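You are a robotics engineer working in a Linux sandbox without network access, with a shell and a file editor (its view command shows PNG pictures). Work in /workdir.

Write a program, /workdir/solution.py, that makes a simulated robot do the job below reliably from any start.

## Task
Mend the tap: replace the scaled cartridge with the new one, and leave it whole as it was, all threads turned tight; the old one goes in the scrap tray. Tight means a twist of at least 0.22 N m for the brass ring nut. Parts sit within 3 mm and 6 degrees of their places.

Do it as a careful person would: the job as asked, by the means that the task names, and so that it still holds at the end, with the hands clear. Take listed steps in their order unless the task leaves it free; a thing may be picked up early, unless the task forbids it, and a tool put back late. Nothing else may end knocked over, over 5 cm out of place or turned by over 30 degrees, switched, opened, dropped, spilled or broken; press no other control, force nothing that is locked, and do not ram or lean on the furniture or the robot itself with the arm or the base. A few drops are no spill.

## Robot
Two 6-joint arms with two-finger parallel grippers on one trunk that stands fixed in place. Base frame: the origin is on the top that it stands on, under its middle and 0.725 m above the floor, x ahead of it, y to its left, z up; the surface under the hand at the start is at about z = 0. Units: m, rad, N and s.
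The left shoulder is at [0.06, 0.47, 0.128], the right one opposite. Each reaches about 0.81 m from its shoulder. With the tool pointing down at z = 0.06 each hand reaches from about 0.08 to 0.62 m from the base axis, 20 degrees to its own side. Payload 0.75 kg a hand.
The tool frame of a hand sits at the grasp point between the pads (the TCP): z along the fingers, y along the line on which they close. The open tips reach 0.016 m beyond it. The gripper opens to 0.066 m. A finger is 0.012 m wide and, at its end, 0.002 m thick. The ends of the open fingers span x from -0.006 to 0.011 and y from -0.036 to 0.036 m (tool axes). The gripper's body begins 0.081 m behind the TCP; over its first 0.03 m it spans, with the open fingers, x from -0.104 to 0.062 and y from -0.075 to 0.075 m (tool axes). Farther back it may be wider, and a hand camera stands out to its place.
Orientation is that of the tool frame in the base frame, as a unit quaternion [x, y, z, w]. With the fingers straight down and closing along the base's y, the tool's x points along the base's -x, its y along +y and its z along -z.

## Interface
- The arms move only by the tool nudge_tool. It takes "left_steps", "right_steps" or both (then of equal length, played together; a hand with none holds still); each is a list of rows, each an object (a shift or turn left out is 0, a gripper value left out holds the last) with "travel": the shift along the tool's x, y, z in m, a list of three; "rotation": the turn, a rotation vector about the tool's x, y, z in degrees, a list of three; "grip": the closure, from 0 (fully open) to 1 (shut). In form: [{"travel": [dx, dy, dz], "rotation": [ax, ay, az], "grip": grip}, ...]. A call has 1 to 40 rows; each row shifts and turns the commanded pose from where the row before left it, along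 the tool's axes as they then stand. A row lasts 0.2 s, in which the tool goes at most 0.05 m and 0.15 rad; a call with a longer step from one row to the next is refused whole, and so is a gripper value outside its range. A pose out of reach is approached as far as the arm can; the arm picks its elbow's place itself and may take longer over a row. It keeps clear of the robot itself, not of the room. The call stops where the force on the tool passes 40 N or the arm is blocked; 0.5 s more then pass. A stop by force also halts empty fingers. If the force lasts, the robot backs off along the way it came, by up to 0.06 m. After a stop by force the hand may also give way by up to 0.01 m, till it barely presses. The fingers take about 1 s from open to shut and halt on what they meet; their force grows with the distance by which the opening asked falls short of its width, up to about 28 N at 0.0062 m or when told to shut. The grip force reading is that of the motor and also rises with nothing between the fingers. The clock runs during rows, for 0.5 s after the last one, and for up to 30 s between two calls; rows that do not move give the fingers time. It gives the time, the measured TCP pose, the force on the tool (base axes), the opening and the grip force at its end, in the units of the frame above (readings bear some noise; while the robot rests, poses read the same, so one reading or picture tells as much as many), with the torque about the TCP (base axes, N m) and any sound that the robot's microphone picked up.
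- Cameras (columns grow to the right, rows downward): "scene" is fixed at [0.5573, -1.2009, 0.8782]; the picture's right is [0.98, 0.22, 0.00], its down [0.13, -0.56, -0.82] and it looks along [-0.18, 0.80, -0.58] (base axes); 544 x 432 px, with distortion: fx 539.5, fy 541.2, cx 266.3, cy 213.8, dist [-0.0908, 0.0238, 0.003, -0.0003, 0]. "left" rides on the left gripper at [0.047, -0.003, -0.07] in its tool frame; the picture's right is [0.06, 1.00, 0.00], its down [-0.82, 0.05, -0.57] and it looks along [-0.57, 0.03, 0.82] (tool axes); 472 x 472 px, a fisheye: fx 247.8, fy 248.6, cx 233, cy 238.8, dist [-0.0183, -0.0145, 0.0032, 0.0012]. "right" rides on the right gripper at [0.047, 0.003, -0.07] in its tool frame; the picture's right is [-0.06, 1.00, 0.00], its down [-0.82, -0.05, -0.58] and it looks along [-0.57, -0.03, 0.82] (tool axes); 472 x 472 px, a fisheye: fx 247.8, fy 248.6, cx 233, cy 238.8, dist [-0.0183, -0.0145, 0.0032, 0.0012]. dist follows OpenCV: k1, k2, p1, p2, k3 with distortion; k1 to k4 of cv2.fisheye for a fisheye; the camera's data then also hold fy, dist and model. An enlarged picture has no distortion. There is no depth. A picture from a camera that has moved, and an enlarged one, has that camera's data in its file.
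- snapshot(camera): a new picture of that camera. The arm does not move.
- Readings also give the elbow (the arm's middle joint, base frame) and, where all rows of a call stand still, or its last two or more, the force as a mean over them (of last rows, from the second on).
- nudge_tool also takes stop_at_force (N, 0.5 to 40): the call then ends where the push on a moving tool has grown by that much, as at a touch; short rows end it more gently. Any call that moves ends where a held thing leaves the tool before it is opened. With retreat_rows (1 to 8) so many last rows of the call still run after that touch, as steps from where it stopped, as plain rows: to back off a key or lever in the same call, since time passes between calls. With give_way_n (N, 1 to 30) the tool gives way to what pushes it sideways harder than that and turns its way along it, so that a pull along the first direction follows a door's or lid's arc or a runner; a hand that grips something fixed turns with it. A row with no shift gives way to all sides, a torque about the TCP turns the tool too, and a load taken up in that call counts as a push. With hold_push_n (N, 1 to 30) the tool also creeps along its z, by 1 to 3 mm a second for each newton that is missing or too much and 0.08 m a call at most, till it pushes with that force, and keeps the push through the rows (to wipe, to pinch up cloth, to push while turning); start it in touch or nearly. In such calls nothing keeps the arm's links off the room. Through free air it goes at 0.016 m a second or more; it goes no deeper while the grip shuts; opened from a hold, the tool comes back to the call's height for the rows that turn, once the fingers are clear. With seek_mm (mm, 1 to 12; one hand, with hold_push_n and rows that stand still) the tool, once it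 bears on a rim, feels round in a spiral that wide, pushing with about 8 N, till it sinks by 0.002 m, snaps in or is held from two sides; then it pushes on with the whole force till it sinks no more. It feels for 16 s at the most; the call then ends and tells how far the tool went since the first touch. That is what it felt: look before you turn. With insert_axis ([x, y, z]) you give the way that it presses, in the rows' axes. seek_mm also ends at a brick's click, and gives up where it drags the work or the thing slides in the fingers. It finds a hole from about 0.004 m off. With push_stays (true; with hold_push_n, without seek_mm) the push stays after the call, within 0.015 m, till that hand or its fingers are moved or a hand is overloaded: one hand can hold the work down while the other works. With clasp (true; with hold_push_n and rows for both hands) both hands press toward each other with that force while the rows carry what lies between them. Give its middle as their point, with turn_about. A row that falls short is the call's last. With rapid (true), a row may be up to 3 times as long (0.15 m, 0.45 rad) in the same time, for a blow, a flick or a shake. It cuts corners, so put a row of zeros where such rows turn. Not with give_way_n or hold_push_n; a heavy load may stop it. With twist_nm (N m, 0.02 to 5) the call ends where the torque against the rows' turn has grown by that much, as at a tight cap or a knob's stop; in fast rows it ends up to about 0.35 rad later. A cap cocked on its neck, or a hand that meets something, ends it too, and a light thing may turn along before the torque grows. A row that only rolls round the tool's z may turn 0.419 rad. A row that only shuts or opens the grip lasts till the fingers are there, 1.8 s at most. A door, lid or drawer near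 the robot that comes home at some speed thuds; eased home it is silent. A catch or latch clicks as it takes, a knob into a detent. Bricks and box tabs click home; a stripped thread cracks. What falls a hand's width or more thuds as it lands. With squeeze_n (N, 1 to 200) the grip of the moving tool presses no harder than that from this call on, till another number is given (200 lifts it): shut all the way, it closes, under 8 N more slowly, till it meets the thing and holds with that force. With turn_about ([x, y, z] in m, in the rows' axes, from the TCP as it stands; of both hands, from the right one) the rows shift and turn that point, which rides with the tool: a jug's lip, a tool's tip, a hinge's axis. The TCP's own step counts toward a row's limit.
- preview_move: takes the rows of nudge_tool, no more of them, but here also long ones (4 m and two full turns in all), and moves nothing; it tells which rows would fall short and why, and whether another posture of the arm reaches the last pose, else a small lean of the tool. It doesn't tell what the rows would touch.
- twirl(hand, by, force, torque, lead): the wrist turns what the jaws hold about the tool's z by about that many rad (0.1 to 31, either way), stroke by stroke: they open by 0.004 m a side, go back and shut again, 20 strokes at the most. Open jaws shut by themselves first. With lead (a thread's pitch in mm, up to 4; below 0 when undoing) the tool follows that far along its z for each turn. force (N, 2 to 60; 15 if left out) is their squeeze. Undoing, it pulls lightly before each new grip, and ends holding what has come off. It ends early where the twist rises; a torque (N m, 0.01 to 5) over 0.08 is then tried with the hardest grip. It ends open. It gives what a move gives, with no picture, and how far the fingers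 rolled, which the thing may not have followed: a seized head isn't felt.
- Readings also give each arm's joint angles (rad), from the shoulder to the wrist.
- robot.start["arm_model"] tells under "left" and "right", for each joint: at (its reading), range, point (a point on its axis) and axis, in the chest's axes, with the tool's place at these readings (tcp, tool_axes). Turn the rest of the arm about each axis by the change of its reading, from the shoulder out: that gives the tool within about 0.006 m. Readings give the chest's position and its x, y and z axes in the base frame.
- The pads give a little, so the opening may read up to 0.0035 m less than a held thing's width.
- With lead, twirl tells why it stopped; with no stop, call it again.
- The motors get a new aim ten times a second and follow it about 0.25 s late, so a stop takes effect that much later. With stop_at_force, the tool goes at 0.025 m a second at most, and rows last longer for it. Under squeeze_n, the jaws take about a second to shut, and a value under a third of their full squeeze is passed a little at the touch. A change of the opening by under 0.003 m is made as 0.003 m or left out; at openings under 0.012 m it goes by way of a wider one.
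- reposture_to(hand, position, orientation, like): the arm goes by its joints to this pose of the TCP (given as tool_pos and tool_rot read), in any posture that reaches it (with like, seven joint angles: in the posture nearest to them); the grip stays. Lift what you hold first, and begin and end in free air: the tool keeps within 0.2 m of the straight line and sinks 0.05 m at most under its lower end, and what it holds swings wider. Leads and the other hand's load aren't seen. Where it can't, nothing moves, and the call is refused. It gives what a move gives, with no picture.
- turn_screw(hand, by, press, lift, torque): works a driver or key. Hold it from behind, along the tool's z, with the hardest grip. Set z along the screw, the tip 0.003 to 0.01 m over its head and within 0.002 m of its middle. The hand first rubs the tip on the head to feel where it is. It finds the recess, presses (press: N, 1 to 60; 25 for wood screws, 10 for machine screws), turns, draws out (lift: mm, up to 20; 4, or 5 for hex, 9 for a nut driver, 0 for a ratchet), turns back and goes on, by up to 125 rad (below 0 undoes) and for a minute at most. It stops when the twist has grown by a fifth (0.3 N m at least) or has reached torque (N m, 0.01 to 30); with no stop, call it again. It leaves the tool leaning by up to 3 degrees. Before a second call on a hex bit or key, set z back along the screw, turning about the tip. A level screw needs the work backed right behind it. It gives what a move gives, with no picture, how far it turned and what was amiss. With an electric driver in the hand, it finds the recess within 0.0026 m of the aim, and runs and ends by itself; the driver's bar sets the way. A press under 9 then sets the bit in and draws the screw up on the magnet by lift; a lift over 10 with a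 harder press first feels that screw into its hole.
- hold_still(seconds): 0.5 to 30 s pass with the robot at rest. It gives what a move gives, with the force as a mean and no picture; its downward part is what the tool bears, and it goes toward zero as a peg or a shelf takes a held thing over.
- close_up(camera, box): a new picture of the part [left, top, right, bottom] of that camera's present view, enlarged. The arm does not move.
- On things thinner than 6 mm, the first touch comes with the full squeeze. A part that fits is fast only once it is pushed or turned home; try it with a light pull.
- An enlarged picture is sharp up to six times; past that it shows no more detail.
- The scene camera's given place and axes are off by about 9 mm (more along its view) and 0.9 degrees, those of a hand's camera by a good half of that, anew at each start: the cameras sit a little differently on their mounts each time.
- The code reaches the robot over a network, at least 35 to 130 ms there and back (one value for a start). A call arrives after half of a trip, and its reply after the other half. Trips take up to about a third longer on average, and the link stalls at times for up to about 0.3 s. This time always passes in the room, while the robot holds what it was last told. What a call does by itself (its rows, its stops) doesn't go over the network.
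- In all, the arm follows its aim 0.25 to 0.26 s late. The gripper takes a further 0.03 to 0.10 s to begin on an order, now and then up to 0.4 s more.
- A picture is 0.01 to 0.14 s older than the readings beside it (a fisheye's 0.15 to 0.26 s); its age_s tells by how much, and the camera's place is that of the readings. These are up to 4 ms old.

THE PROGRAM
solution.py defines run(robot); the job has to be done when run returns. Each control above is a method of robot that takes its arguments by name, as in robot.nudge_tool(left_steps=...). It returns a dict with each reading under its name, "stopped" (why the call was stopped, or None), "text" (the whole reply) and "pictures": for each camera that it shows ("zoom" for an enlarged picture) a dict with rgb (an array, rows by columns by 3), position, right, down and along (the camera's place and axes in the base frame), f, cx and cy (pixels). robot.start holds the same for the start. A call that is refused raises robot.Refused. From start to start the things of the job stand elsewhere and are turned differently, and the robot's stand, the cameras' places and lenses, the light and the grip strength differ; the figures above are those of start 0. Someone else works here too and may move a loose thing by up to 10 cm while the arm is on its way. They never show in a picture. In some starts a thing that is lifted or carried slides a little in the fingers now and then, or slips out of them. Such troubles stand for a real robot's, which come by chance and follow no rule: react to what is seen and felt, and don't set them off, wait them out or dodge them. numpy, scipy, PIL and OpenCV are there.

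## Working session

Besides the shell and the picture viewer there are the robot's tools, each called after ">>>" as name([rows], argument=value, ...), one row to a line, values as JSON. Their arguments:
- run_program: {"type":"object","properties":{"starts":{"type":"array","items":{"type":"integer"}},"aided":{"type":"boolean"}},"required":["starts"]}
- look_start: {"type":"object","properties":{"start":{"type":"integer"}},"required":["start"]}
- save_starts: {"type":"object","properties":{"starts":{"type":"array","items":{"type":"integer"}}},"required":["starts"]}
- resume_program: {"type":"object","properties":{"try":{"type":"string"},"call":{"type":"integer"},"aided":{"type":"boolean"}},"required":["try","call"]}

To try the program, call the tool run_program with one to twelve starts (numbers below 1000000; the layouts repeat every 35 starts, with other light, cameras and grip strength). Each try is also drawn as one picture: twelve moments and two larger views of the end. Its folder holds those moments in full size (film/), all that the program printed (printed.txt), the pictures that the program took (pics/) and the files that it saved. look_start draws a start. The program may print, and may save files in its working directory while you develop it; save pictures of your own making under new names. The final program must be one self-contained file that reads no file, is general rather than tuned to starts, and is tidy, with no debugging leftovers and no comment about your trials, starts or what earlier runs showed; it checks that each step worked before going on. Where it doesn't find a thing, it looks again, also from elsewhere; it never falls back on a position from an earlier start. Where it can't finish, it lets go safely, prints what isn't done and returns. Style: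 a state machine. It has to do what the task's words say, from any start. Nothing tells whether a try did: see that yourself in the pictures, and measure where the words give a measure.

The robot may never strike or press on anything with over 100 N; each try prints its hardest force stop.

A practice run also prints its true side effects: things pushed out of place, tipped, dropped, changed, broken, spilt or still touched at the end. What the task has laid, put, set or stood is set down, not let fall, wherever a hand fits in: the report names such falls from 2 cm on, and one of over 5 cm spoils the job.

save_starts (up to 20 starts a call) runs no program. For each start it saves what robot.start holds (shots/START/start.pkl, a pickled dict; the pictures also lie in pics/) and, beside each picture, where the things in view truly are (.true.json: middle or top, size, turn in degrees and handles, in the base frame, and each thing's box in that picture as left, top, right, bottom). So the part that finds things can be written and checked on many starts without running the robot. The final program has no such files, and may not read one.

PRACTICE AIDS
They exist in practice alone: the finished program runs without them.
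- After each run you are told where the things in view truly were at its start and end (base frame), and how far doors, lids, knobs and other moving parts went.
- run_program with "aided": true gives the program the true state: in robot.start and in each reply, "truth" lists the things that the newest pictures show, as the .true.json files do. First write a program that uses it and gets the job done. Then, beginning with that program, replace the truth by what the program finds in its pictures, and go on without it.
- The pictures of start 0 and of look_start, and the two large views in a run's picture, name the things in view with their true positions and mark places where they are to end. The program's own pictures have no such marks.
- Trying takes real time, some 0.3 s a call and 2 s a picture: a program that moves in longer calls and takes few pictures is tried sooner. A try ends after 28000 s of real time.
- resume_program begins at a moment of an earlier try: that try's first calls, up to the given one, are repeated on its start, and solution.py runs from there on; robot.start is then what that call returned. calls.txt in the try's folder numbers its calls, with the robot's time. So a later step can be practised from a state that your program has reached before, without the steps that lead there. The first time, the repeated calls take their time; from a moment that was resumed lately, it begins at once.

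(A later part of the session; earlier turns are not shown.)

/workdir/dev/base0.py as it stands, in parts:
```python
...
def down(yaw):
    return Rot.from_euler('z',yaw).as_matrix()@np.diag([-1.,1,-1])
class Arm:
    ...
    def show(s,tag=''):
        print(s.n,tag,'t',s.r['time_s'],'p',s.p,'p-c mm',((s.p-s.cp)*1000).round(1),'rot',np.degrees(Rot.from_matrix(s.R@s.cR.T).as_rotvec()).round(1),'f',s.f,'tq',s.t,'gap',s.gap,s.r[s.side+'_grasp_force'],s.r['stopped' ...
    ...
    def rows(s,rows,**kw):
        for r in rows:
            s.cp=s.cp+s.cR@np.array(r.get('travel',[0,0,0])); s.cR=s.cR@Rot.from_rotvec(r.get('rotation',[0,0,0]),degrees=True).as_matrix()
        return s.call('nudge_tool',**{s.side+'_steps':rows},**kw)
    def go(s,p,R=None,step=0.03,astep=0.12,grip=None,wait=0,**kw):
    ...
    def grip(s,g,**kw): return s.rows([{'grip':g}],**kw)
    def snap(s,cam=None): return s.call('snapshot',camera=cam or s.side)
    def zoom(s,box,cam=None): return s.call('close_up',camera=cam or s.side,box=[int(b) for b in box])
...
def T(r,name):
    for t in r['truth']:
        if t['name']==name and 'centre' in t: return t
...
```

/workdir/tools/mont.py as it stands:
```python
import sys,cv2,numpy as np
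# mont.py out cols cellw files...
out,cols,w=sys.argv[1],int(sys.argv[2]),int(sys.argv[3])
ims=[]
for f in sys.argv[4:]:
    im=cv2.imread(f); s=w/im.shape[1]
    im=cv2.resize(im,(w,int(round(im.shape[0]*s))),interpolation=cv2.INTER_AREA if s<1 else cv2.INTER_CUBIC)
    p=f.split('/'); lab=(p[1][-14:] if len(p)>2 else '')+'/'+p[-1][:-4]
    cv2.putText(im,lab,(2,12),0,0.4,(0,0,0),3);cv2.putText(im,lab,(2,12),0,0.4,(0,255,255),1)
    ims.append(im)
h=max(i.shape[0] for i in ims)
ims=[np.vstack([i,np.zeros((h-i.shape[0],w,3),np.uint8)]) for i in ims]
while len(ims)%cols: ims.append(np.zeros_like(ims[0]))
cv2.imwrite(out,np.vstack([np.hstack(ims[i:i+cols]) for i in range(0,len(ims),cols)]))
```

```bash
cd /workdir; head -62 runs/005_start8/printed.txt | cut -c1-200; ls runs/005_start8/pics; python3 tools/mont.py pics/a.png 3 544 $(ls runs/005_start8/pics/*.png | tail -n +4)
```

```text
1 zero t 0.8 p [ 0.2871 -0.208   0.2942] p-c mm [0. 0. 0.] rot [0. 0. 0.] f [-1.4 -1.6 -1.7] tq [ 0.09 -0.08  0.01] gap 0.066 0.0 None {}
time_s: 0.8
left_tool_pos: [0.2757, 0.0859, 0.2924]
left_tool_rot: [0.004, 1.0, 0.008, -0.006]
left_ft_force: [4.0, -7.8, 5.9]
left_mean force: [2.68, -4.52, 3.43]
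left_ft_torque: [0.13, 0.01, 0.07]
left_finger_gap: 0.066
left_grasp_force: 0.1
left_joint angles: [1.058, 0.368, 0.0, 0.841, 0.003, 1.951, 1.051]
left_elbow: [0.1399, 0.3269, 0.3859]
right_tool_pos: [0.2871, -0.208, 0.2942]
right_tool_rot: [-0.002, 1.0, -0.007, -0.006]
right_ft_force: [-1.4, -1.6, -1.7]
right_mean force: [-1.26, -1.47, -1.67]
right_ft_torque: [0.09, -0.08, 0.01]
right_finger_gap: 0.066
right_grasp_force: 0.0
right_joint angles: [0.857, -0.005, 0.0, 1.354, 0.0, 1.812, 0.853]
right_elbow: [0.098, -0.426, 0.4278]
right joints allow a turn about the tool's z of: [2.094, -3.84]
chest position: [0.0001, -0.0001, 0.1281]
chest axes: [[1.0, 0.0, 0.0], [0.0, 1.0, 0.0], [0.0, 0.0, 1.0]]
dict_keys([])
2 zero t 1.6 p [ 0.2871 -0.208   0.2942] p-c mm [0. 0. 0.] rot [0. 0. 0.] f [-1.4 -1.9 -1.9] tq [ 0.06 -0.04  0.03] gap 0.066 0.1 None {}
3 above t 3.3 p [ 0.3535 -0.1151  0.2491] p-c mm [ 0.5 -3.1 -0.9] rot [-0.4  0.2 -0.1] f [-7.4 -9.9 -6.4] tq [0.11 0.02 0.09] gap 0.066 0.1 None {}
4 zero t 4.1 p [ 0.354  -0.1147  0.25  ] p-c mm [ 1.  -2.7  0. ] rot [-0.2  0.1 -0.2] f [ -7.3 -10.1  -6.2] tq [ 0.09 -0.01  0.09] gap 0.066 0.0 None {}
6 low t 5.5 p [ 0.3559 -0.1116  0.1749] p-c mm [ 2.9  0.4 -5.1] rot [-0.7  0.6 -0.2] f [8.1 8.7 1.6] tq [-0.01  0.08  0.05] gap 0.066 0.0 None {}
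7 zero t 6.3 p [ 0.3559 -0.1118  0.1739] p-c mm [ 2.9  0.2 -6.1] rot [-0.7  0.6 -0.2] f [8.2 8.9 2.6] tq [-0.01  0.1   0.07] gap 0.066 0.0 None {}
11 ax0 1 t 7.6 p [ 0.3559 -0.1117  0.174 ] p-c mm [ 0.9  0.3 -6. ] rot [-0.7  0.6 -0.2] f [ 3.2  2.7 -2. ] tq [ 0.13 -0.02 -0.01] gap 0.066 0.0 None {}
12 ax0 1 t 8.4 p [ 0.3556 -0.1116  0.1745] p-c mm [-1.4  0.4 -5.5] rot [-0.7  0.6 -0.2] f [-4.4 -4.4 -3.5] tq [ 0.1   0.02 -0.1 ] gap 0.066 0.1 None {}
13 ax0 1 t 9.3 p [ 0.3563 -0.1112  0.1759] p-c mm [-2.7  0.8 -4.1] rot [-0.7  0.5 -0.1] f [-5.2 -4.6 -4.1] tq [ 0.11 -0.04 -0.05] gap 0.066 0.1 None {}
14 ax0 1 t 10.2 p [ 0.3576 -0.1107  0.1786] p-c mm [-3.4  1.3 -1.4] rot [-0.3  0.2 -0.1] f [-6.4 -7.8 -3.2] tq [ 0.09 -0.05 -0.09] gap 0.066 0.0 None {}
15 ax0 1 t 11.0 p [ 0.3592 -0.1102  0.1801] p-c mm [-3.8  1.8  0.1] rot [-0.3  0.2  0.1] f [-8.2 -8.1 -4.3] tq [ 0.13 -0.04 -0.1 ] gap 0.066 0.0 None {}
16 ax0 1 t 11.8 p [ 0.3615 -0.1112  0.1802] p-c mm [-3.5  0.8  0.2] rot [-0.2  0.1  0.1] f [-7.4 -7.6 -3.2] tq [ 0.09 -0.01 -0.08] gap 0.066 0.0 None {}
17 ax0 -1 t 12.7 p [ 0.3617 -0.111   0.1802] p-c mm [-1.3  1.   0.2] rot [-0.2  0.1  0.1] f [-2.9 -1.8 -0.7] tq [ 0.04  0.03 -0.03] gap 0.066 0.0 None {}
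18 ax0 -1 t 13.5 p [ 0.3618 -0.111   0.1802] p-c mm [0.8 1.  0.2] rot [-0.3  0.1  0.1] f [2. 2. 2.] tq [-0.06  0.1   0.05] gap 0.066 0.0 None {}
19 ax0 -1 t 14.4 p [ 0.3619 -0.1109  0.1799] p-c mm [ 2.9  1.1 -0.1] rot [-0.2  0.   0.1] f [4.4 4.6 3.1] tq [-0.05  0.14  0.09] gap 0.066 0.1 None {}
20 ax0 -1 t 15.2 p [ 0.3607 -0.1118  0.1762] p-c mm [ 3.7  0.2 -3.8] rot [-0.5  0.4 -0.2] f [7.1 7.  2.6] tq [-0.01  0.12  0.07] gap 0.066 0.0 None {}
21 ax0 -1 t 16.1 p [ 0.3586 -0.1117  0.1742] p-c mm [ 3.6  0.3 -5.8] rot [-0.7  0.6 -0.2] f [8.  8.8 2.1] tq [-0.04  0.11  0.07] gap 0.066 0.0 None {}
22 ax0 -1 t 16.9 p [ 0.3572 -0.1114  0.1732] p-c mm [ 4.2  0.6 -6.8] rot [-0.7  0.6 -0.2] f [8.5 9.4 1.7] tq [-0.06  0.11  0.06] gap 0.066 0.1 None {}
23 ax1 1 t 17.8 p [ 0.3558 -0.1107  0.1733] p-c mm [ 2.8 -0.7 -6.7] rot [-0.7  0.6 -0.2] f [ 1.9  0.8 -1.9] tq [ 0.11 -0.03  0.07] gap 0.066 0.0 None {}
24 ax1 1 t 18.6 p [ 0.3548 -0.1101  0.1733] p-c mm [ 1.8 -2.1 -6.7] rot [-0.8  0.6 -0.2] f [-1.4 -2.8 -4.3] tq [ 0.1  -0.02  0.11] gap 0.066 0.0 None {}
25 ax1 1 t 19.5 p [ 0.3546 -0.1085  0.1761] p-c mm [ 1.6 -2.5 -3.9] rot [-0.6  0.4 -0.2] f [-3.7 -6.1 -3.7] tq [ 0.14 -0.01  0.08] gap 0.066 0.0 None {}
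26 ax1 1 t 20.3 p [ 0.3543 -0.1074  0.1784] p-c mm [ 1.3 -3.4 -1.6] rot [-0.4  0.3 -0.2] f [-6.2 -7.3 -3.7] tq [0.09 0.   0.06] gap 0.066 0.1 None {}
27 ax1 1 t 21.1 p [ 0.3543 -0.1047  0.1795] p-c mm [ 1.3 -2.7 -0.5] rot [-0.3  0.1 -0.2] f [-7.2 -9.2 -3.7] tq [ 0.11 -0.02  0.14] gap 0.066 0.1 None {}
28 ax1 1 t 22.0 p [ 0.3547 -0.1028  0.1794] p-c mm [ 1.7 -2.8 -0.6] rot [-0.3  0.2 -0.2] f [-6.1 -9.8 -3.8] tq [0.12 0.02 0.09] gap 0.066 0.0 None {}
29 ax1 -1 t 22.9 p [ 0.3547 -0.1027  0.1792] p-c mm [ 1.7 -0.7 -0.8] rot [-0.3  0.3 -0.2] f [-1.4 -3.1 -0.2] tq [-0.04  0.13  0.05] gap 0.066 0.1 None {}
30 ax1 -1 t 23.7 p [ 0.3549 -0.1026  0.1782] p-c mm [ 1.9  1.4 -1.8] rot [-0.3  0.1 -0.2] f [5.  6.2 3.1] tq [-0.05  0.11  0.  ] gap 0.066 0.1 None {}
31 ax1 -1 t 24.6 p [ 0.3546 -0.1032  0.1762] p-c mm [ 1.6  2.8 -3.8] rot [-0.4  0.3 -0.2] f [5.6 7.9 2.6] tq [-0.02  0.11 -0.11] gap 0.066 0.0 None {}
32 ax1 -1 t 25.4 p [ 0.3535 -0.1042  0.1735] p-c mm [ 0.5  3.8 -6.5] rot [-0.7  0.5 -0.1] f [7.3 9.6 2. ] tq [-0.06  0.09 -0.08] gap 0.066 0.2 None {}
33 ax1 -1 t 26.3 p [ 0.3521 -0.1059  0.1732] p-c mm [-0.9  4.1 -6.8] rot [-0.7  0.6 -0.1] f [8.1 9.9 2.6] tq [-0.05  0.1  -0.05] gap 0.066 0.1 None {}
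34 ax1 -1 t 27.1 p [ 0.3524 -0.1072  0.1734] p-c mm [-0.6  4.8 -6.6] rot [-0.7  0.6 -0.1] f [ 7.6 10.4  2.7] tq [-0.03  0.12 -0.08] gap 0.066 0.1 None {}
35 ax2 1 t 27.9 p [ 0.3519 -0.1079  0.1734] p-c mm [-1.1  4.1 -8.6] rot [-0.9  0.6  0.1] f [ 2.9  5.1 -0.7] tq [ 0.12 -0.03 -0.08] gap 0.066 0.0 None {}
36 ax2 1 t 28.8 p [ 0.3512 -0.1087  0.1746] p-c mm [-1.8  3.3 -9.4] rot [-1.   0.7  0.1] f [ 2.2  3.4 -3.3] tq [ 0.13 -0.03 -0.05] gap 0.066 0.0 None {}
37 ax2 1 t 29.6 p [ 0.3502 -0.11    0.1754] p-c mm [ -2.8   2.  -10.6] rot [-1.3  0.9  0.1] f [ 0.   1.3 -3.6] tq [ 0.11 -0.02 -0.12] gap 0.066 0.1 None {}
38 ax2 1 t 30.4 p [ 0.3504 -0.1096  0.1777] p-c mm [ -2.6   2.4 -10.3] rot [-1.3  0.9  0.1] f [-1.9 -0.7 -4.1] tq [ 0.12 -0.05 -0.08] gap 0.066 0.0 None {}
39 ax2 1 t 31.3 p [ 0.3505 -0.1097  0.1795] p-c mm [ -2.5   2.3 -10.5] rot [-1.3  0.9  0.1] f [ 0.9  2.1 -3.4] tq [ 0.12 -0.03 -0.09] gap 0.066 0.1 None {}
40 ax2 1 t 32.1 p [ 0.3504 -0.11    0.1811] p-c mm [ -2.6   2.  -10.9] rot [-1.3  1.   0.1] f [-0.5  0.2 -5. ] tq [ 0.13 -0.05 -0.12] gap 0.066 0.0 None {}
41 ax2 -1 t 33.0 p [ 0.3505 -0.1098  0.1816] p-c mm [-2.5  2.2 -8.4] rot [-1.3  0.9  0.1] f [ 0.   1.9 -4. ] tq [-0.04  0.13 -0.09] gap 0.066 0.0 None {}
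42 ax2 -1 t 33.8 p [ 0.3515 -0.1083  0.1816] p-c mm [-1.5  3.7 -6.4] rot [-0.8  0.6  0.1] f [6.6 8.3 2.9] tq [-0.05  0.1  -0.05] gap 0.066 0.2 None {}
43 ax2 -1 t 34.8 p [ 0.3523 -0.1087  0.1801] p-c mm [-0.7  3.3 -5.9] rot [-0.7  0.6  0.1] f [7.1 9.  3.1] tq [-0.02  0.1  -0.06] gap 0.066 0.0 None {}
000_left.json
000_left.png
000_right.json
000_right.png
000_scene.json
000_scene.png
005_right.json
005_right.png
009_right.json
009_right.png
010_zoom.json
010_zoom.png
011_zoom.json
011_zoom.png
056_right.json
056_right.png
057_zoom.json
057_zoom.png
059_right.json
059_right.png
```

View /workdir/pics/a.png

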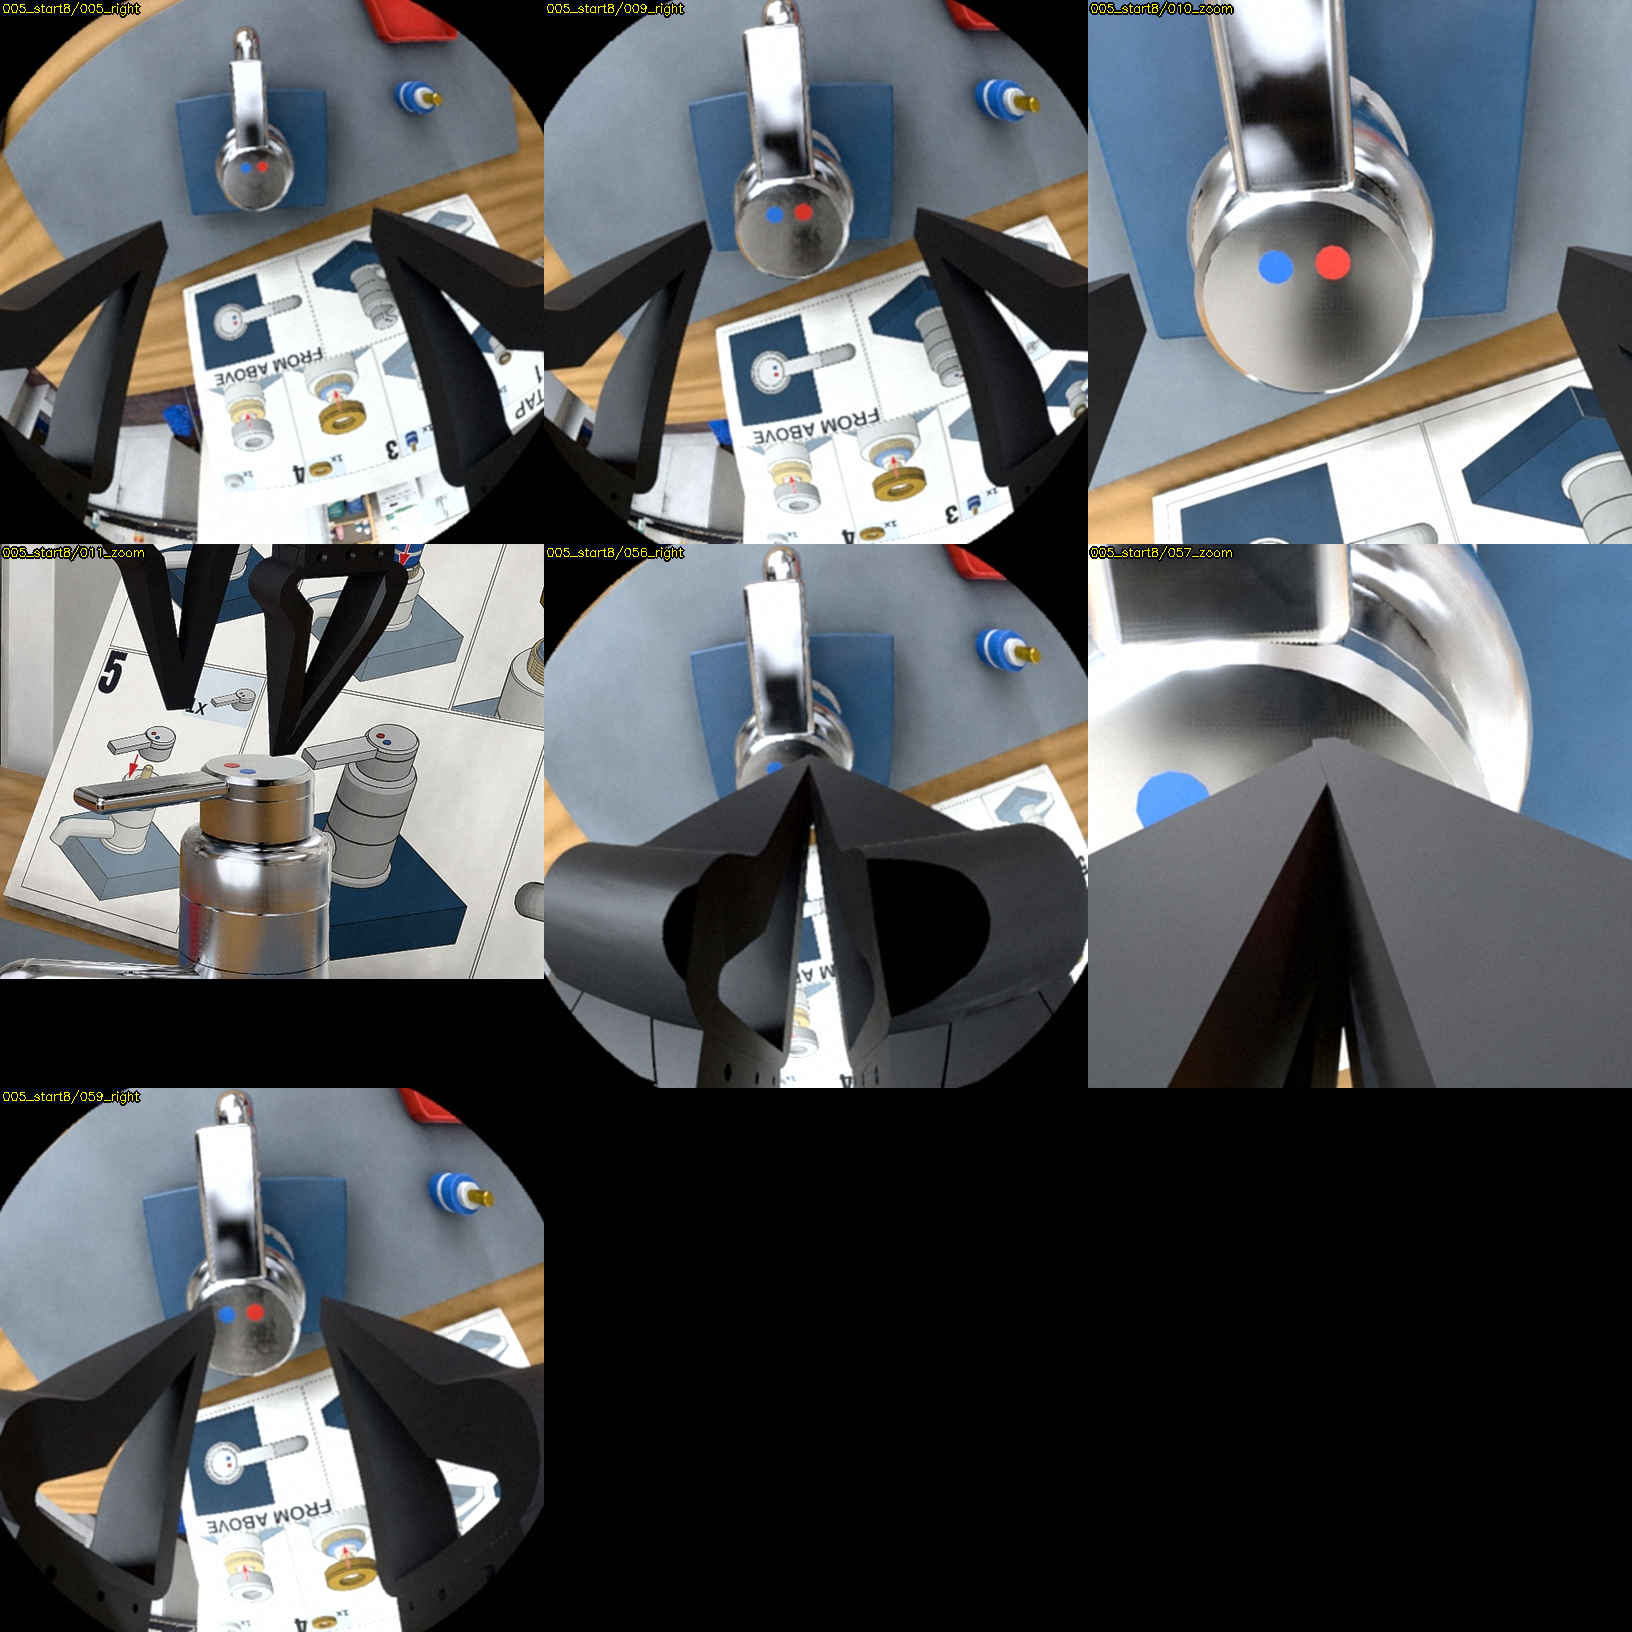

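```bash
cd /workdir
cat dev/base0.py - > solution.py <<'E'
def run(robot):
    a=Arm(robot); a.sc=robot.start['pictures']['scene']
    d=T(robot.start,'chrome dome'); c=np.array(d['centre']); yaw=np.radians(d['yaw']+90)
    rng=np.random.default_rng(1)
    data=[]
    def rec(tag):
        r=a.snap(); data.append((tag,{k:v for k,v in a.r.items() if k!='pictures'},r['pictures']['right'],a.cp.copy(),a.cR.copy()))
    def zrec(tag,box):
        r=a.zoom(box); data.append((tag,{k:v for k,v in a.r.items() if k!='pictures'},r['pictures']['zoom'],a.cp.copy(),a.cR.copy()))
    try:
        a.go([c[0],c[1],0.26],down(yaw),wait=3); rec('v')
        a.go([c[0],c[1],0.19],down(yaw),wait=3); rec('v')
        zrec('z',[90,30,370,310])
        az=np.arctan2(c[1]+0.47,c[0]-0.06)
        for dy in [-150,-100,-50,0,50,100,150,100,50,0,-50,-100]:
            a.go([c[0],c[1],0.19],down(az+np.radians(dy)),wait=3); rec('roll'); a.show(dy)
        a.go([c[0],c[1],0.19],down(yaw),wait=3); rec('v')
        for ax in range(3):
            for k in [1,1,-1,-1]:
                dp=np.zeros(3); dp[ax]=0.007*k
                a.go(a.cp+dp,wait=3); rec('small')
        for i in range(20):
            p=c+[rng.uniform(-.1,.05),rng.uniform(-.12,.12),rng.uniform(.09,.15)]
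            R=Rot.from_rotvec([*rng.uniform(-.12,.12,2),0]).as_matrix()@down(yaw+rng.uniform(-.6,.6))
            a.go(p,R,wait=3); rec('rand')
        a.go([c[0]-0.02,c[1]-0.12,0.2],down(yaw),wait=3)
        for g in [0,0.2,0.4,0.6,0.8]:
            a.grip(g); a.rows([{}]*2); rec('finger'); zrec('zfinger',[100,130,370,400])
    finally:
        pickle.dump((robot.start,data),open('data.pkl','wb'))
E
```

```text
(no output)
```

>>> run_program(starts=[8,0,24,27], aided=true)

```text
start 8: the program ran to its end; ended at 122 s after 116 calls; force stops 0; side effects: none; picture: runs/006_start8/film.png
truly, at the start (base frame, m): mixer tap body middle [0.323, -0.102, 0.06], turned -108.0 degrees; new cartridge middle [0.346, 0.07, 0.044], turned -173.0 degrees; chrome dome middle [0.353, -0.112, 0.109], turned -108.0 degrees; tap lever middle [0.327, -0.104, 0.133], turned -108.0 degrees; scrap tray top [0.215, 0.108, 0.016], turned -91.0 degrees; scrap tray middle [0.215, 0.108, 0.025], turned -91.0 degrees; plumbing board middle [0.309, -0.079, 0.006], turned -88.0 degrees; tap leaflet middle [0.587, -0.065, 0.133], turned -90.0 degrees
truly, at the end (base frame, m): mixer tap body middle [0.323, -0.102, 0.06], turned -108.0 degrees; new cartridge middle [0.346, 0.07, 0.044], turned -173.0 degrees; chrome dome middle [0.353, -0.112, 0.109], turned -108.0 degrees; tap lever middle [0.327, -0.104, 0.133], turned -108.0 degrees; scrap tray top [0.215, 0.108, 0.016], turned -91.0 degrees; scrap tray middle [0.215, 0.108, 0.025], turned -91.0 degrees; tap leaflet middle [0.587, -0.065, 0.133], turned -90.0 degrees; plumbing board middle [0.309, -0.079, 0.006], turned -88.0 degrees
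7 -150 t 8.1 p [ 0.356  -0.1119  0.1838] p-c mm [ 3.   0.1 -6.2] rot [-0.6  0.4 -0.1] f [5.1 5.2 0.3] tq [0.03 0.02 0.09] gap 0.066 0.1 None {}
9 -100 t 11.1 p [ 0.3558 -0.1116  0.183 ] p-c mm [ 2.8  0.4 -7. ] rot [-0.6  0.4 -0.6] f [8.4 9.2 2.1] tq [-0.05  0.02 -0.06] gap 0.066 0.0 None {}
11 -50 t 14.1 p [ 0.3546 -0.1134  0.1833] p-c mm [ 1.6 -1.4 -6.7] rot [-1.2  0.8 -0.7] f [-1.5 -1.8 -3.3] tq [ 0.06  0.02 -0.08] gap 0.066 0.1 None {}
13 0 t 17.1 p [ 0.3547 -0.1123  0.1831] p-c mm [ 1.7 -0.3 -6.9] rot [-0.7  0.7 -0.3] f [ 1.2  2.2 -1.6] tq [ 0.02 -0.1  -0.08] gap 0.066 0.0 None {}
15 50 t 20.1 p [ 0.3555 -0.1127  0.1831] p-c mm [ 2.5 -0.7 -6.9] rot [-0.9  0.6 -0.5] f [ 0.7  0.3 -2.2] tq [ 0.12 -0.03 -0.08] gap 0.066 0.1 None {}
17 100 t 23.1 p [ 0.3549 -0.1135  0.1831] p-c mm [ 1.9 -1.5 -6.9] rot [-1.1  0.8 -0.7] f [-1.2 -0.6 -2.6] tq [ 0.13  0.01 -0.06] gap 0.066 0.1 None {}
19 150 t 26.1 p [ 0.3553 -0.1121  0.1834] p-c mm [ 2.3 -0.1 -6.6] rot [-0.7  0.6 -0.4] f [5.9 5.9 0.4] tq [-0.08 -0.03 -0.07] gap 0.066 0.1 None {}
21 100 t 29.0 p [ 0.3556 -0.1123  0.1834] p-c mm [ 2.6 -0.3 -6.6] rot [-0.7  0.5 -0.1] f [5.2 5.5 1.3] tq [0.06 0.02 0.07] gap 0.066 0.2 None {}
23 50 t 32.0 p [ 0.3557 -0.1123  0.1834] p-c mm [ 2.7 -0.3 -6.6] rot [-0.7  0.4  0. ] f [ 4.7  5.3 -0.2] tq [0.08 0.01 0.07] gap 0.066 0.0 None {}
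25 0 t 35.0 p [ 0.3552 -0.1126  0.1833] p-c mm [ 2.2 -0.6 -6.7] rot [-0.9  0.5 -0. ] f [ 0.9 -0.3 -2.3] tq [ 0.1  -0.02  0.07] gap 0.066 0.1 None {}
27 -50 t 38.0 p [ 0.355  -0.1124  0.1834] p-c mm [ 2.  -0.4 -6.6] rot [-0.8  0.6 -0.1] f [ 1.6 -0.2 -2.3] tq [0.12 0.   0.08] gap 0.066 0.0 None {}
29 -100 t 40.9 p [ 0.3549 -0.1126  0.1834] p-c mm [ 1.9 -0.6 -6.6] rot [-0.9  0.5  0.1] f [ 1.3  1.9 -1.2] tq [0.09 0.02 0.08] gap 0.066 0.0 None {}

start 0: the program ran to its end; ended at 116 s after 116 calls; force stops 0; side effects: none; picture: runs/006_start0/film.png
truly, at the start (base frame, m): mixer tap body middle [0.397, -0.315, 0.06], turned -90.0 degrees; new cartridge middle [0.294, -0.113, 0.044], turned 10.0 degrees; chrome dome middle [0.429, -0.316, 0.109], turned -90.0 degrees; tap lever middle [0.402, -0.315, 0.133], turned -90.0 degrees; scrap tray top [0.122, -0.102, 0.016], turned -46.0 degrees; utility room door lever middle [0.416, 0.479, 0.296], turned to -0.0 degrees (shut 0.0, open 40.0); plumbing board middle [0.331, -0.248, 0.006], turned -46.0 degrees; utility room door middle [0.613, 0.69, 0.274], turned to 88.0 degrees (shut 0.0, open 100.0); scrap tray middle [0.122, -0.102, 0.025], turned -46.0 degrees; tap leaflet middle [0.541, -0.052, 0.133], turned -45.0 degrees
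truly, at the end (base frame, m): mixer tap body middle [0.397, -0.315, 0.06], turned -90.0 degrees; new cartridge middle [0.294, -0.113, 0.044], turned 10.0 degrees; chrome dome middle [0.429, -0.316, 0.109], turned -90.0 degrees; tap lever middle [0.402, -0.315, 0.133], turned -90.0 degrees; scrap tray top [0.122, -0.102, 0.016], turned -46.0 degrees; utility room door lever middle [0.416, 0.479, 0.296], turned to -0.0 degrees (shut 0.0, open 40.0); plumbing board middle [0.331, -0.248, 0.006], turned -46.0 degrees; utility room door middle [0.613, 0.69, 0.274], turned to 88.0 degrees (shut 0.0, open 100.0); tap leaflet middle [0.541, -0.052, 0.133], turned -45.0 degrees
truly, parts that move: utility room door lever turns from 0 (shut) to 40 (open) degrees: -0 at the start, -0 to -0 on the way, -0 at the end; utility room door turns from 0 (shut) to 100 (open) degrees: 88 at the start, 88 to 88 on the way, 88 at the end
7 -150 t 9.2 p [ 0.4278 -0.3159  0.186 ] p-c mm [-1.2  0.1 -4. ] rot [0.1 0.9 0.7] f [-3.8 -1.2 -1.8] tq [-0.03 -0.08  0.07] gap 0.066 0.0 None {}
9 -100 t 12.1 p [ 0.4276 -0.3159  0.1863] p-c mm [-1.4  0.1 -3.7] rot [-0.1  1.  -0.3] f [-5.6 -0.9 -2.8] tq [-0.04 -0.14 -0.1 ] gap 0.066 0.1 None {}
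11 -50 t 14.9 p [ 0.4287 -0.3157  0.1864] p-c mm [-0.3  0.3 -3.6] rot [ 0.1  0.6 -0.1] f [2.4 2.1 0.1] tq [-0.08  0.03 -0.05] gap 0.066 0.2 None {}
13 0 t 17.7 p [ 0.4281 -0.316   0.1862] p-c mm [-0.9 -0.  -3.8] rot [-0.   0.7 -0.2] f [-1.7  0.7 -2.4] tq [-0.03 -0.09 -0.07] gap 0.066 0.1 None {}
15 50 t 20.5 p [ 0.428  -0.3163  0.1862] p-c mm [-1.  -0.3 -3.8] rot [-0.1  0.8 -0.2] f [ 0.5 -0.3  0. ] tq [-0.12  0.04 -0.11] gap 0.066 0.0 None {}
17 100 t 23.3 p [ 0.4283 -0.3166  0.1864] p-c mm [-0.7 -0.6 -3.6] rot [-0.3  0.7 -0.3] f [-1.2 -0.5 -1.9] tq [ 0.14 -0.07 -0.05] gap 0.066 0.1 None {}
19 150 t 26.1 p [ 0.4286 -0.3158  0.1865] p-c mm [-0.4  0.2 -3.5] rot [-0.1  0.7 -0.1] f [-0.6 -0.2 -1.1] tq [-0.05 -0.05 -0.1 ] gap 0.066 0.0 None {}
21 100 t 28.9 p [ 0.4284 -0.3159  0.1865] p-c mm [-0.6  0.1 -3.5] rot [-0.   0.7  0.5] f [ 0.2  0.9 -0.7] tq [-0.07 -0.04  0.12] gap 0.066 0.1 None {}
23 50 t 31.7 p [ 0.4282 -0.3159  0.1865] p-c mm [-0.8  0.1 -3.5] rot [0.  0.7 0.5] f [ 1.3  0.3 -0.2] tq [-0.05 -0.01  0.07] gap 0.066 0.0 None {}
25 0 t 34.5 p [ 0.4276 -0.3164  0.1864] p-c mm [-1.4 -0.4 -3.6] rot [-0.2  0.9  0.5] f [-4.  -2.3 -4. ] tq [ 0.09 -0.07  0.06] gap 0.066 0.1 None {}
27 -50 t 37.3 p [ 0.4278 -0.3158  0.1863] p-c mm [-1.2  0.2 -3.7] rot [0.1 0.8 0.7] f [ 0.6 -0.2 -1. ] tq [-0.07  0.01  0.12] gap 0.066 0.0 None {}
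29 -100 t 40.1 p [ 0.4276 -0.3158  0.1863] p-c mm [-1.4  0.2 -3.7] rot [-0.   0.9  0.4] f [-0.2  0.4 -1.6] tq [-0.05 -0.03  0.11] gap 0.066 0.1 None {}

start 24: the program ran to its end; ended at 112 s after 116 calls; force stops 0; side effects: none; picture: runs/006_start24/film.png
truly, at the start (base frame, m): mixer tap body middle [0.349, -0.302, 0.06], turned 14.0 degrees; new cartridge middle [0.25, -0.167, 0.044], turned -31.0 degrees; chrome dome middle [0.341, -0.271, 0.109], turned 14.0 degrees; tap lever middle [0.348, -0.298, 0.133], turned 14.0 degrees; scrap tray top [0.112, -0.115, 0.016], turned -44.0 degrees; utility room door lever middle [0.416, 0.479, 0.296], turned to -0.0 degrees (shut 0.0, open 40.0); plumbing board middle [0.327, -0.253, 0.006], turned -44.0 degrees; utility room door middle [0.613, 0.69, 0.274], turned to 88.0 degrees (shut 0.0, open 100.0); scrap tray middle [0.112, -0.115, 0.025], turned -44.0 degrees; tap leaflet middle [0.566, -0.095, 0.133], turned -48.0 degrees
truly, at the end (base frame, m): mixer tap body middle [0.349, -0.302, 0.06], turned 14.0 degrees; new cartridge middle [0.25, -0.167, 0.044], turned -31.0 degrees; chrome dome middle [0.341, -0.271, 0.109], turned 14.0 degrees; tap lever middle [0.348, -0.298, 0.133], turned 14.0 degrees; scrap tray top [0.112, -0.115, 0.016], turned -44.0 degrees; utility room door lever middle [0.416, 0.479, 0.296], turned to -0.0 degrees (shut 0.0, open 40.0); plumbing board middle [0.327, -0.253, 0.006], turned -44.0 degrees; tap leaflet middle [0.566, -0.095, 0.133], turned -48.0 degrees; utility room door middle [0.613, 0.69, 0.274], turned to 88.0 degrees (shut 0.0, open 100.0); scrap tray middle [0.112, -0.115, 0.025], turned -44.0 degrees
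truly, parts that move: utility room door lever turns from 0 (shut) to 40 (open) degrees: -0 at the start, -0 to -0 on the way, -0 at the end; utility room door turns from 0 (shut) to 100 (open) degrees: 88 at the start, 88 to 88 on the way, 88 at the end
7 -150 t 10.4 p [ 0.3414 -0.2711  0.1916] p-c mm [ 0.4 -0.1  1.6] rot [ -0.   -0.2 -35. ] f [-1.2 -1.3  0. ] tq [ 0.11 -0.04 -0.09] gap 0.0661 0.0 None {}
9 -100 t 11.2 p [ 0.3406 -0.2703  0.1914] p-c mm [-0.4  0.7  1.4] rot [  0.   -0.2 -84.7] f [-1.4 -1.9  1.5] tq [ 0.03  0.02 -0.09] gap 0.0661 0.1 None {}
11 -50 t 12.1 p [ 0.3405 -0.27    0.1913] p-c mm [-0.5  1.   1.3] rot [   0.3   -0.3 -134.3] f [-2.  -1.8 -0.7] tq [ 0.09 -0.03 -0.12] gap 0.0661 0.1 None {}
13 0 t 13.0 p [ 0.3402 -0.269   0.1913] p-c mm [-0.8  2.   1.3] rot [ -0.4   0.2 175.8] f [-0.2 -1.3  0. ] tq [ 0.06  0.01 -0.03] gap 0.0661 0.0 None {}
15 50 t 13.9 p [ 0.3398 -0.2682  0.1913] p-c mm [-1.2  2.8  1.3] rot [ -1.    0.2 126.2] f [ 0.3 -0.3  1.8] tq [-0.01  0.11 -0.06] gap 0.0661 0.1 None {}
17 100 t 14.7 p [ 0.3392 -0.2674  0.1913] p-c mm [-1.8  3.6  1.3] rot [-0.9 -0.2 76.4] f [0.7 0.1 1.6] tq [0.   0.1  0.07] gap 0.0661 0.1 None {}
19 150 t 15.7 p [ 0.3393 -0.2675  0.1913] p-c mm [-1.7  3.5  1.3] rot [-0.8 -0.5 26.5] f [-0.2 -1.3  0.7] tq [ 0.1   0.04 -0.02] gap 0.0661 0.1 None {}
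21 100 t 18.5 p [ 0.3386 -0.2668  0.1903] p-c mm [-2.4  4.2  0.3] rot [-1.1 -0.5 27.2] f [ 1.6 -0.8  1.8] tq [-0.09  0.09  0.11] gap 0.0661 0.0 None {}
23 50 t 21.4 p [ 0.3385 -0.2666  0.1903] p-c mm [-2.5  4.4  0.3] rot [-1.  -0.6 27.1] f [ 0.4 -1.2 -0.9] tq [ 0.02 -0.02  0.12] gap 0.0661 0.2 None {}
25 0 t 24.2 p [ 0.3385 -0.2665  0.1903] p-c mm [-2.5  4.5  0.3] rot [-1.  -0.6 27.4] f [ 2.1 -0.8  1.6] tq [0.03 0.04 0.05] gap 0.0661 0.1 None {}
27 -50 t 27.1 p [ 0.3374 -0.2656  0.1901] p-c mm [-3.6  5.4  0.1] rot [-0.8 -0.5 27.4] f [ 0.9 -1.1  1.1] tq [ 0.05 -0.15  0.13] gap 0.0661 0.0 None {}
29 -100 t 30.0 p [ 0.3372 -0.266   0.1901] p-c mm [-3.8  5.   0.1] rot [-0.9 -0.4 27.4] f [-2.1 -1.8 -0.5] tq [ 0.05 -0.09  0.08] gap 0.0661 0.1 None {}

start 27: the program ran to its end; ended at 116 s after 116 calls; force stops 0; side effects: none; picture: runs/006_start27/film.png
truly, at the start (base frame, m): mixer tap body middle [0.191, -0.034, 0.06], turned -93.0 degrees; new cartridge middle [0.318, 0.092, 0.044], turned 128.0 degrees; chrome dome middle [0.222, -0.036, 0.109], turned -93.0 degrees; tap lever middle [0.195, -0.034, 0.133], turned -93.0 degrees; scrap tray top [0.182, 0.169, 0.016], turned -117.0 degrees; plumbing board middle [0.281, -0.013, 0.006], turned -85.0 degrees; scrap tray middle [0.182, 0.169, 0.025], turned -117.0 degrees; tap leaflet middle [0.579, -0.078, 0.133], turned -90.0 degrees
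truly, at the end (base frame, m): mixer tap body middle [0.191, -0.034, 0.06], turned -93.0 degrees; new cartridge middle [0.318, 0.092, 0.044], turned 128.0 degrees; chrome dome middle [0.222, -0.036, 0.109], turned -93.0 degrees; tap lever middle [0.195, -0.034, 0.133], turned -93.0 degrees; scrap tray top [0.182, 0.169, 0.016], turned -117.0 degrees; plumbing board middle [0.281, -0.013, 0.006], turned -85.0 degrees; scrap tray middle [0.182, 0.169, 0.025], turned -117.0 degrees; tap leaflet middle [0.579, -0.078, 0.133], turned -90.0 degrees
7 -150 t 7.5 p [ 0.2225 -0.0358  0.1847] p-c mm [ 0.5  0.2 -5.3] rot [-0.9  0.   0.4] f [ 0.5  2.5 -0.1] tq [0.07 0.   0.1 ] gap 0.066 0.0 None {}
9 -100 t 10.3 p [ 0.2223 -0.0349  0.1847] p-c mm [ 0.3  1.1 -5.3] rot [-0.7  0.1 -0.6] f [3.3 8.9 0.5] tq [-0.02  0.06 -0.14] gap 0.066 0.0 None {}
11 -50 t 13.2 p [ 0.2219 -0.0363  0.1847] p-c mm [-0.1 -0.3 -5.3] rot [-1.   0.2 -0.6] f [ 1.1  4.5 -0.6] tq [-0.06  0.07 -0.12] gap 0.066 0.1 None {}
13 0 t 16.1 p [ 0.2224 -0.0365  0.1847] p-c mm [ 0.4 -0.5 -5.3] rot [-0.9  0.1 -0.9] f [ 1.9  2.9 -1.7] tq [ 0.05  0.03 -0.13] gap 0.066 0.0 None {}
15 50 t 19.0 p [ 0.2224 -0.0369  0.1845] p-c mm [ 0.4 -0.9 -5.5] rot [-1.1 -0.  -0.6] f [2.6 6.1 0.8] tq [-0.08  0.08 -0.14] gap 0.066 0.1 None {}
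17 100 t 21.9 p [ 0.2226 -0.0367  0.1845] p-c mm [ 0.6 -0.7 -5.5] rot [-1.  -0.  -0.8] f [ 1.5  2.9 -0.6] tq [-0.02  0.07 -0.13] gap 0.066 0.0 None {}
19 150 t 24.8 p [ 0.2226 -0.036   0.1846] p-c mm [ 0.6  0.  -5.4] rot [-0.8 -0.1 -0.5] f [ 0.9  2.7 -1.1] tq [ 0.01  0.04 -0.14] gap 0.066 0.0 None {}
21 100 t 27.7 p [ 0.2213 -0.036   0.1847] p-c mm [-0.7  0.  -5.3] rot [-0.9  0.3  0.3] f [ 1.7  5.5 -0.4] tq [-0.09  0.    0.12] gap 0.066 0.0 None {}
23 50 t 30.6 p [ 0.2221 -0.0364  0.1848] p-c mm [ 0.1 -0.4 -5.2] rot [-1.   0.2  0.4] f [ 2.3  1.8 -1.7] tq [0.11 0.06 0.09] gap 0.066 0.1 None {}
25 0 t 33.5 p [ 0.2218 -0.0362  0.1848] p-c mm [-0.2 -0.2 -5.2] rot [-0.9  0.1  0.3] f [ 0.9  2.5 -0.1] tq [-0.11  0.09  0.13] gap 0.066 0.0 None {}
27 -50 t 36.4 p [ 0.2226 -0.0358  0.1845] p-c mm [ 0.6  0.2 -5.5] rot [-0.8 -0.1  0.4] f [3.6 7.7 0.6] tq [-0.07  0.07  0.12] gap 0.066 0.0 None {}
29 -100 t 39.3 p [ 0.2221 -0.0359  0.1846] p-c mm [ 0.1  0.1 -5.4] rot [-0.8  0.1  0.5] f [ 0.7  2.7 -1.9] tq [0.08 0.03 0.13] gap 0.066 0.1 None {}
```

```bash
cd /workdir; ls -la runs/006_start8; df -h . | tail -1; cat runs/006_start8/pics/*zoom.json | head -c 600; python3 - <<'E'
import pickle,numpy as np,cv2
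ims=[]
for s in range(24):
    st=pickle.load(open(f'shots/{s}/start.pkl','rb')); p=st['pictures']['right']
    if s<6: print(p['f'],p['fy'],p['cx'],p['cy'],p['dist'],p['rgb'].shape)
    ims.append(cv2.resize(p['rgb'],(330,330),interpolation=cv2.INTER_AREA))
cv2.imwrite('pics/a.png',np.vstack([np.hstack(ims[i*6:i*6+6]) for i in range(4)])[:,:,::-1])
E
```

```text
total 41424
drwxr-xr-x  4 agent agent     4096 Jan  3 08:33 .
drwxr-xr-x 11 agent agent     4096 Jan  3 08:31 ..
-rw-r--r--  1 agent agent     2350 Jan  1  1970 calls.txt
-rw-r--r--  1 agent agent 41013775 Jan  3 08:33 data.pkl
drwxr-xr-x  2 agent agent     4096 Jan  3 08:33 film
-rw-r--r--  1 agent agent  1366560 Jan  1  1970 film.png
drwxr-xr-x  2 agent agent     4096 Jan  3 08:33 pics
-rw-r--r--  1 agent agent     1779 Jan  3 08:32 printed.txt
-rw-r--r--  1 agent agent     4620 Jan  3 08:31 solution.py
/dev/vda        252G  1.8G   80G   3% /
{"position": [0.3123, -0.0935, 0.2544], "right": [0.3658, 0.9306, -0.0155], "down": [0.7667, -0.2919, 0.5718], "along": [0.5276, -0.221, -0.8202], "f": 245.1, "cx": 243.4, "cy": 371.5, "age_s": 0.189}{"position": [0.3731, -0.293, 0.265], "right": [-0.0314, 0.9995, -0.0068], "down": [0.8377, 0.03, 0.5453], "along": [0.5452, 0.0115, -0.8382], "f": 313.1, "cx": 231.0, "cy": 178.9, "age_s": 0.198}{"position": [0.3725, -0.2935, 0.2656], "right": [-0.0423, 0.9991, -0.0014], "down": [0.8407, 0.0364, 0.5403], "along": [0.5399, 0.0217, -0.8414], "f": 313.1, "cx": 231.0, "cy": 178.9, "age_s": 0.199}{"po247.8 248.6 233.0 238.8 [-0.0183 -0.0145  0.0032  0.0012] (472, 472, 3)
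247.8 248.6 233.0 238.8 [-0.0183 -0.0145  0.0032  0.0012] (472, 472, 3)
247.8 248.6 233.0 238.8 [-0.0183 -0.0145  0.0032  0.0012] (472, 472, 3)
247.8 248.6 233.0 238.8 [-0.0183 -0.0145  0.0032  0.0012] (472, 472, 3)
247.8 248.6 233.0 238.8 [-0.0183 -0.0145  0.0032  0.0012] (472, 472, 3)
247.8 248.6 233.0 238.8 [-0.0183 -0.0145  0.0032  0.0012] (472, 472, 3)
```

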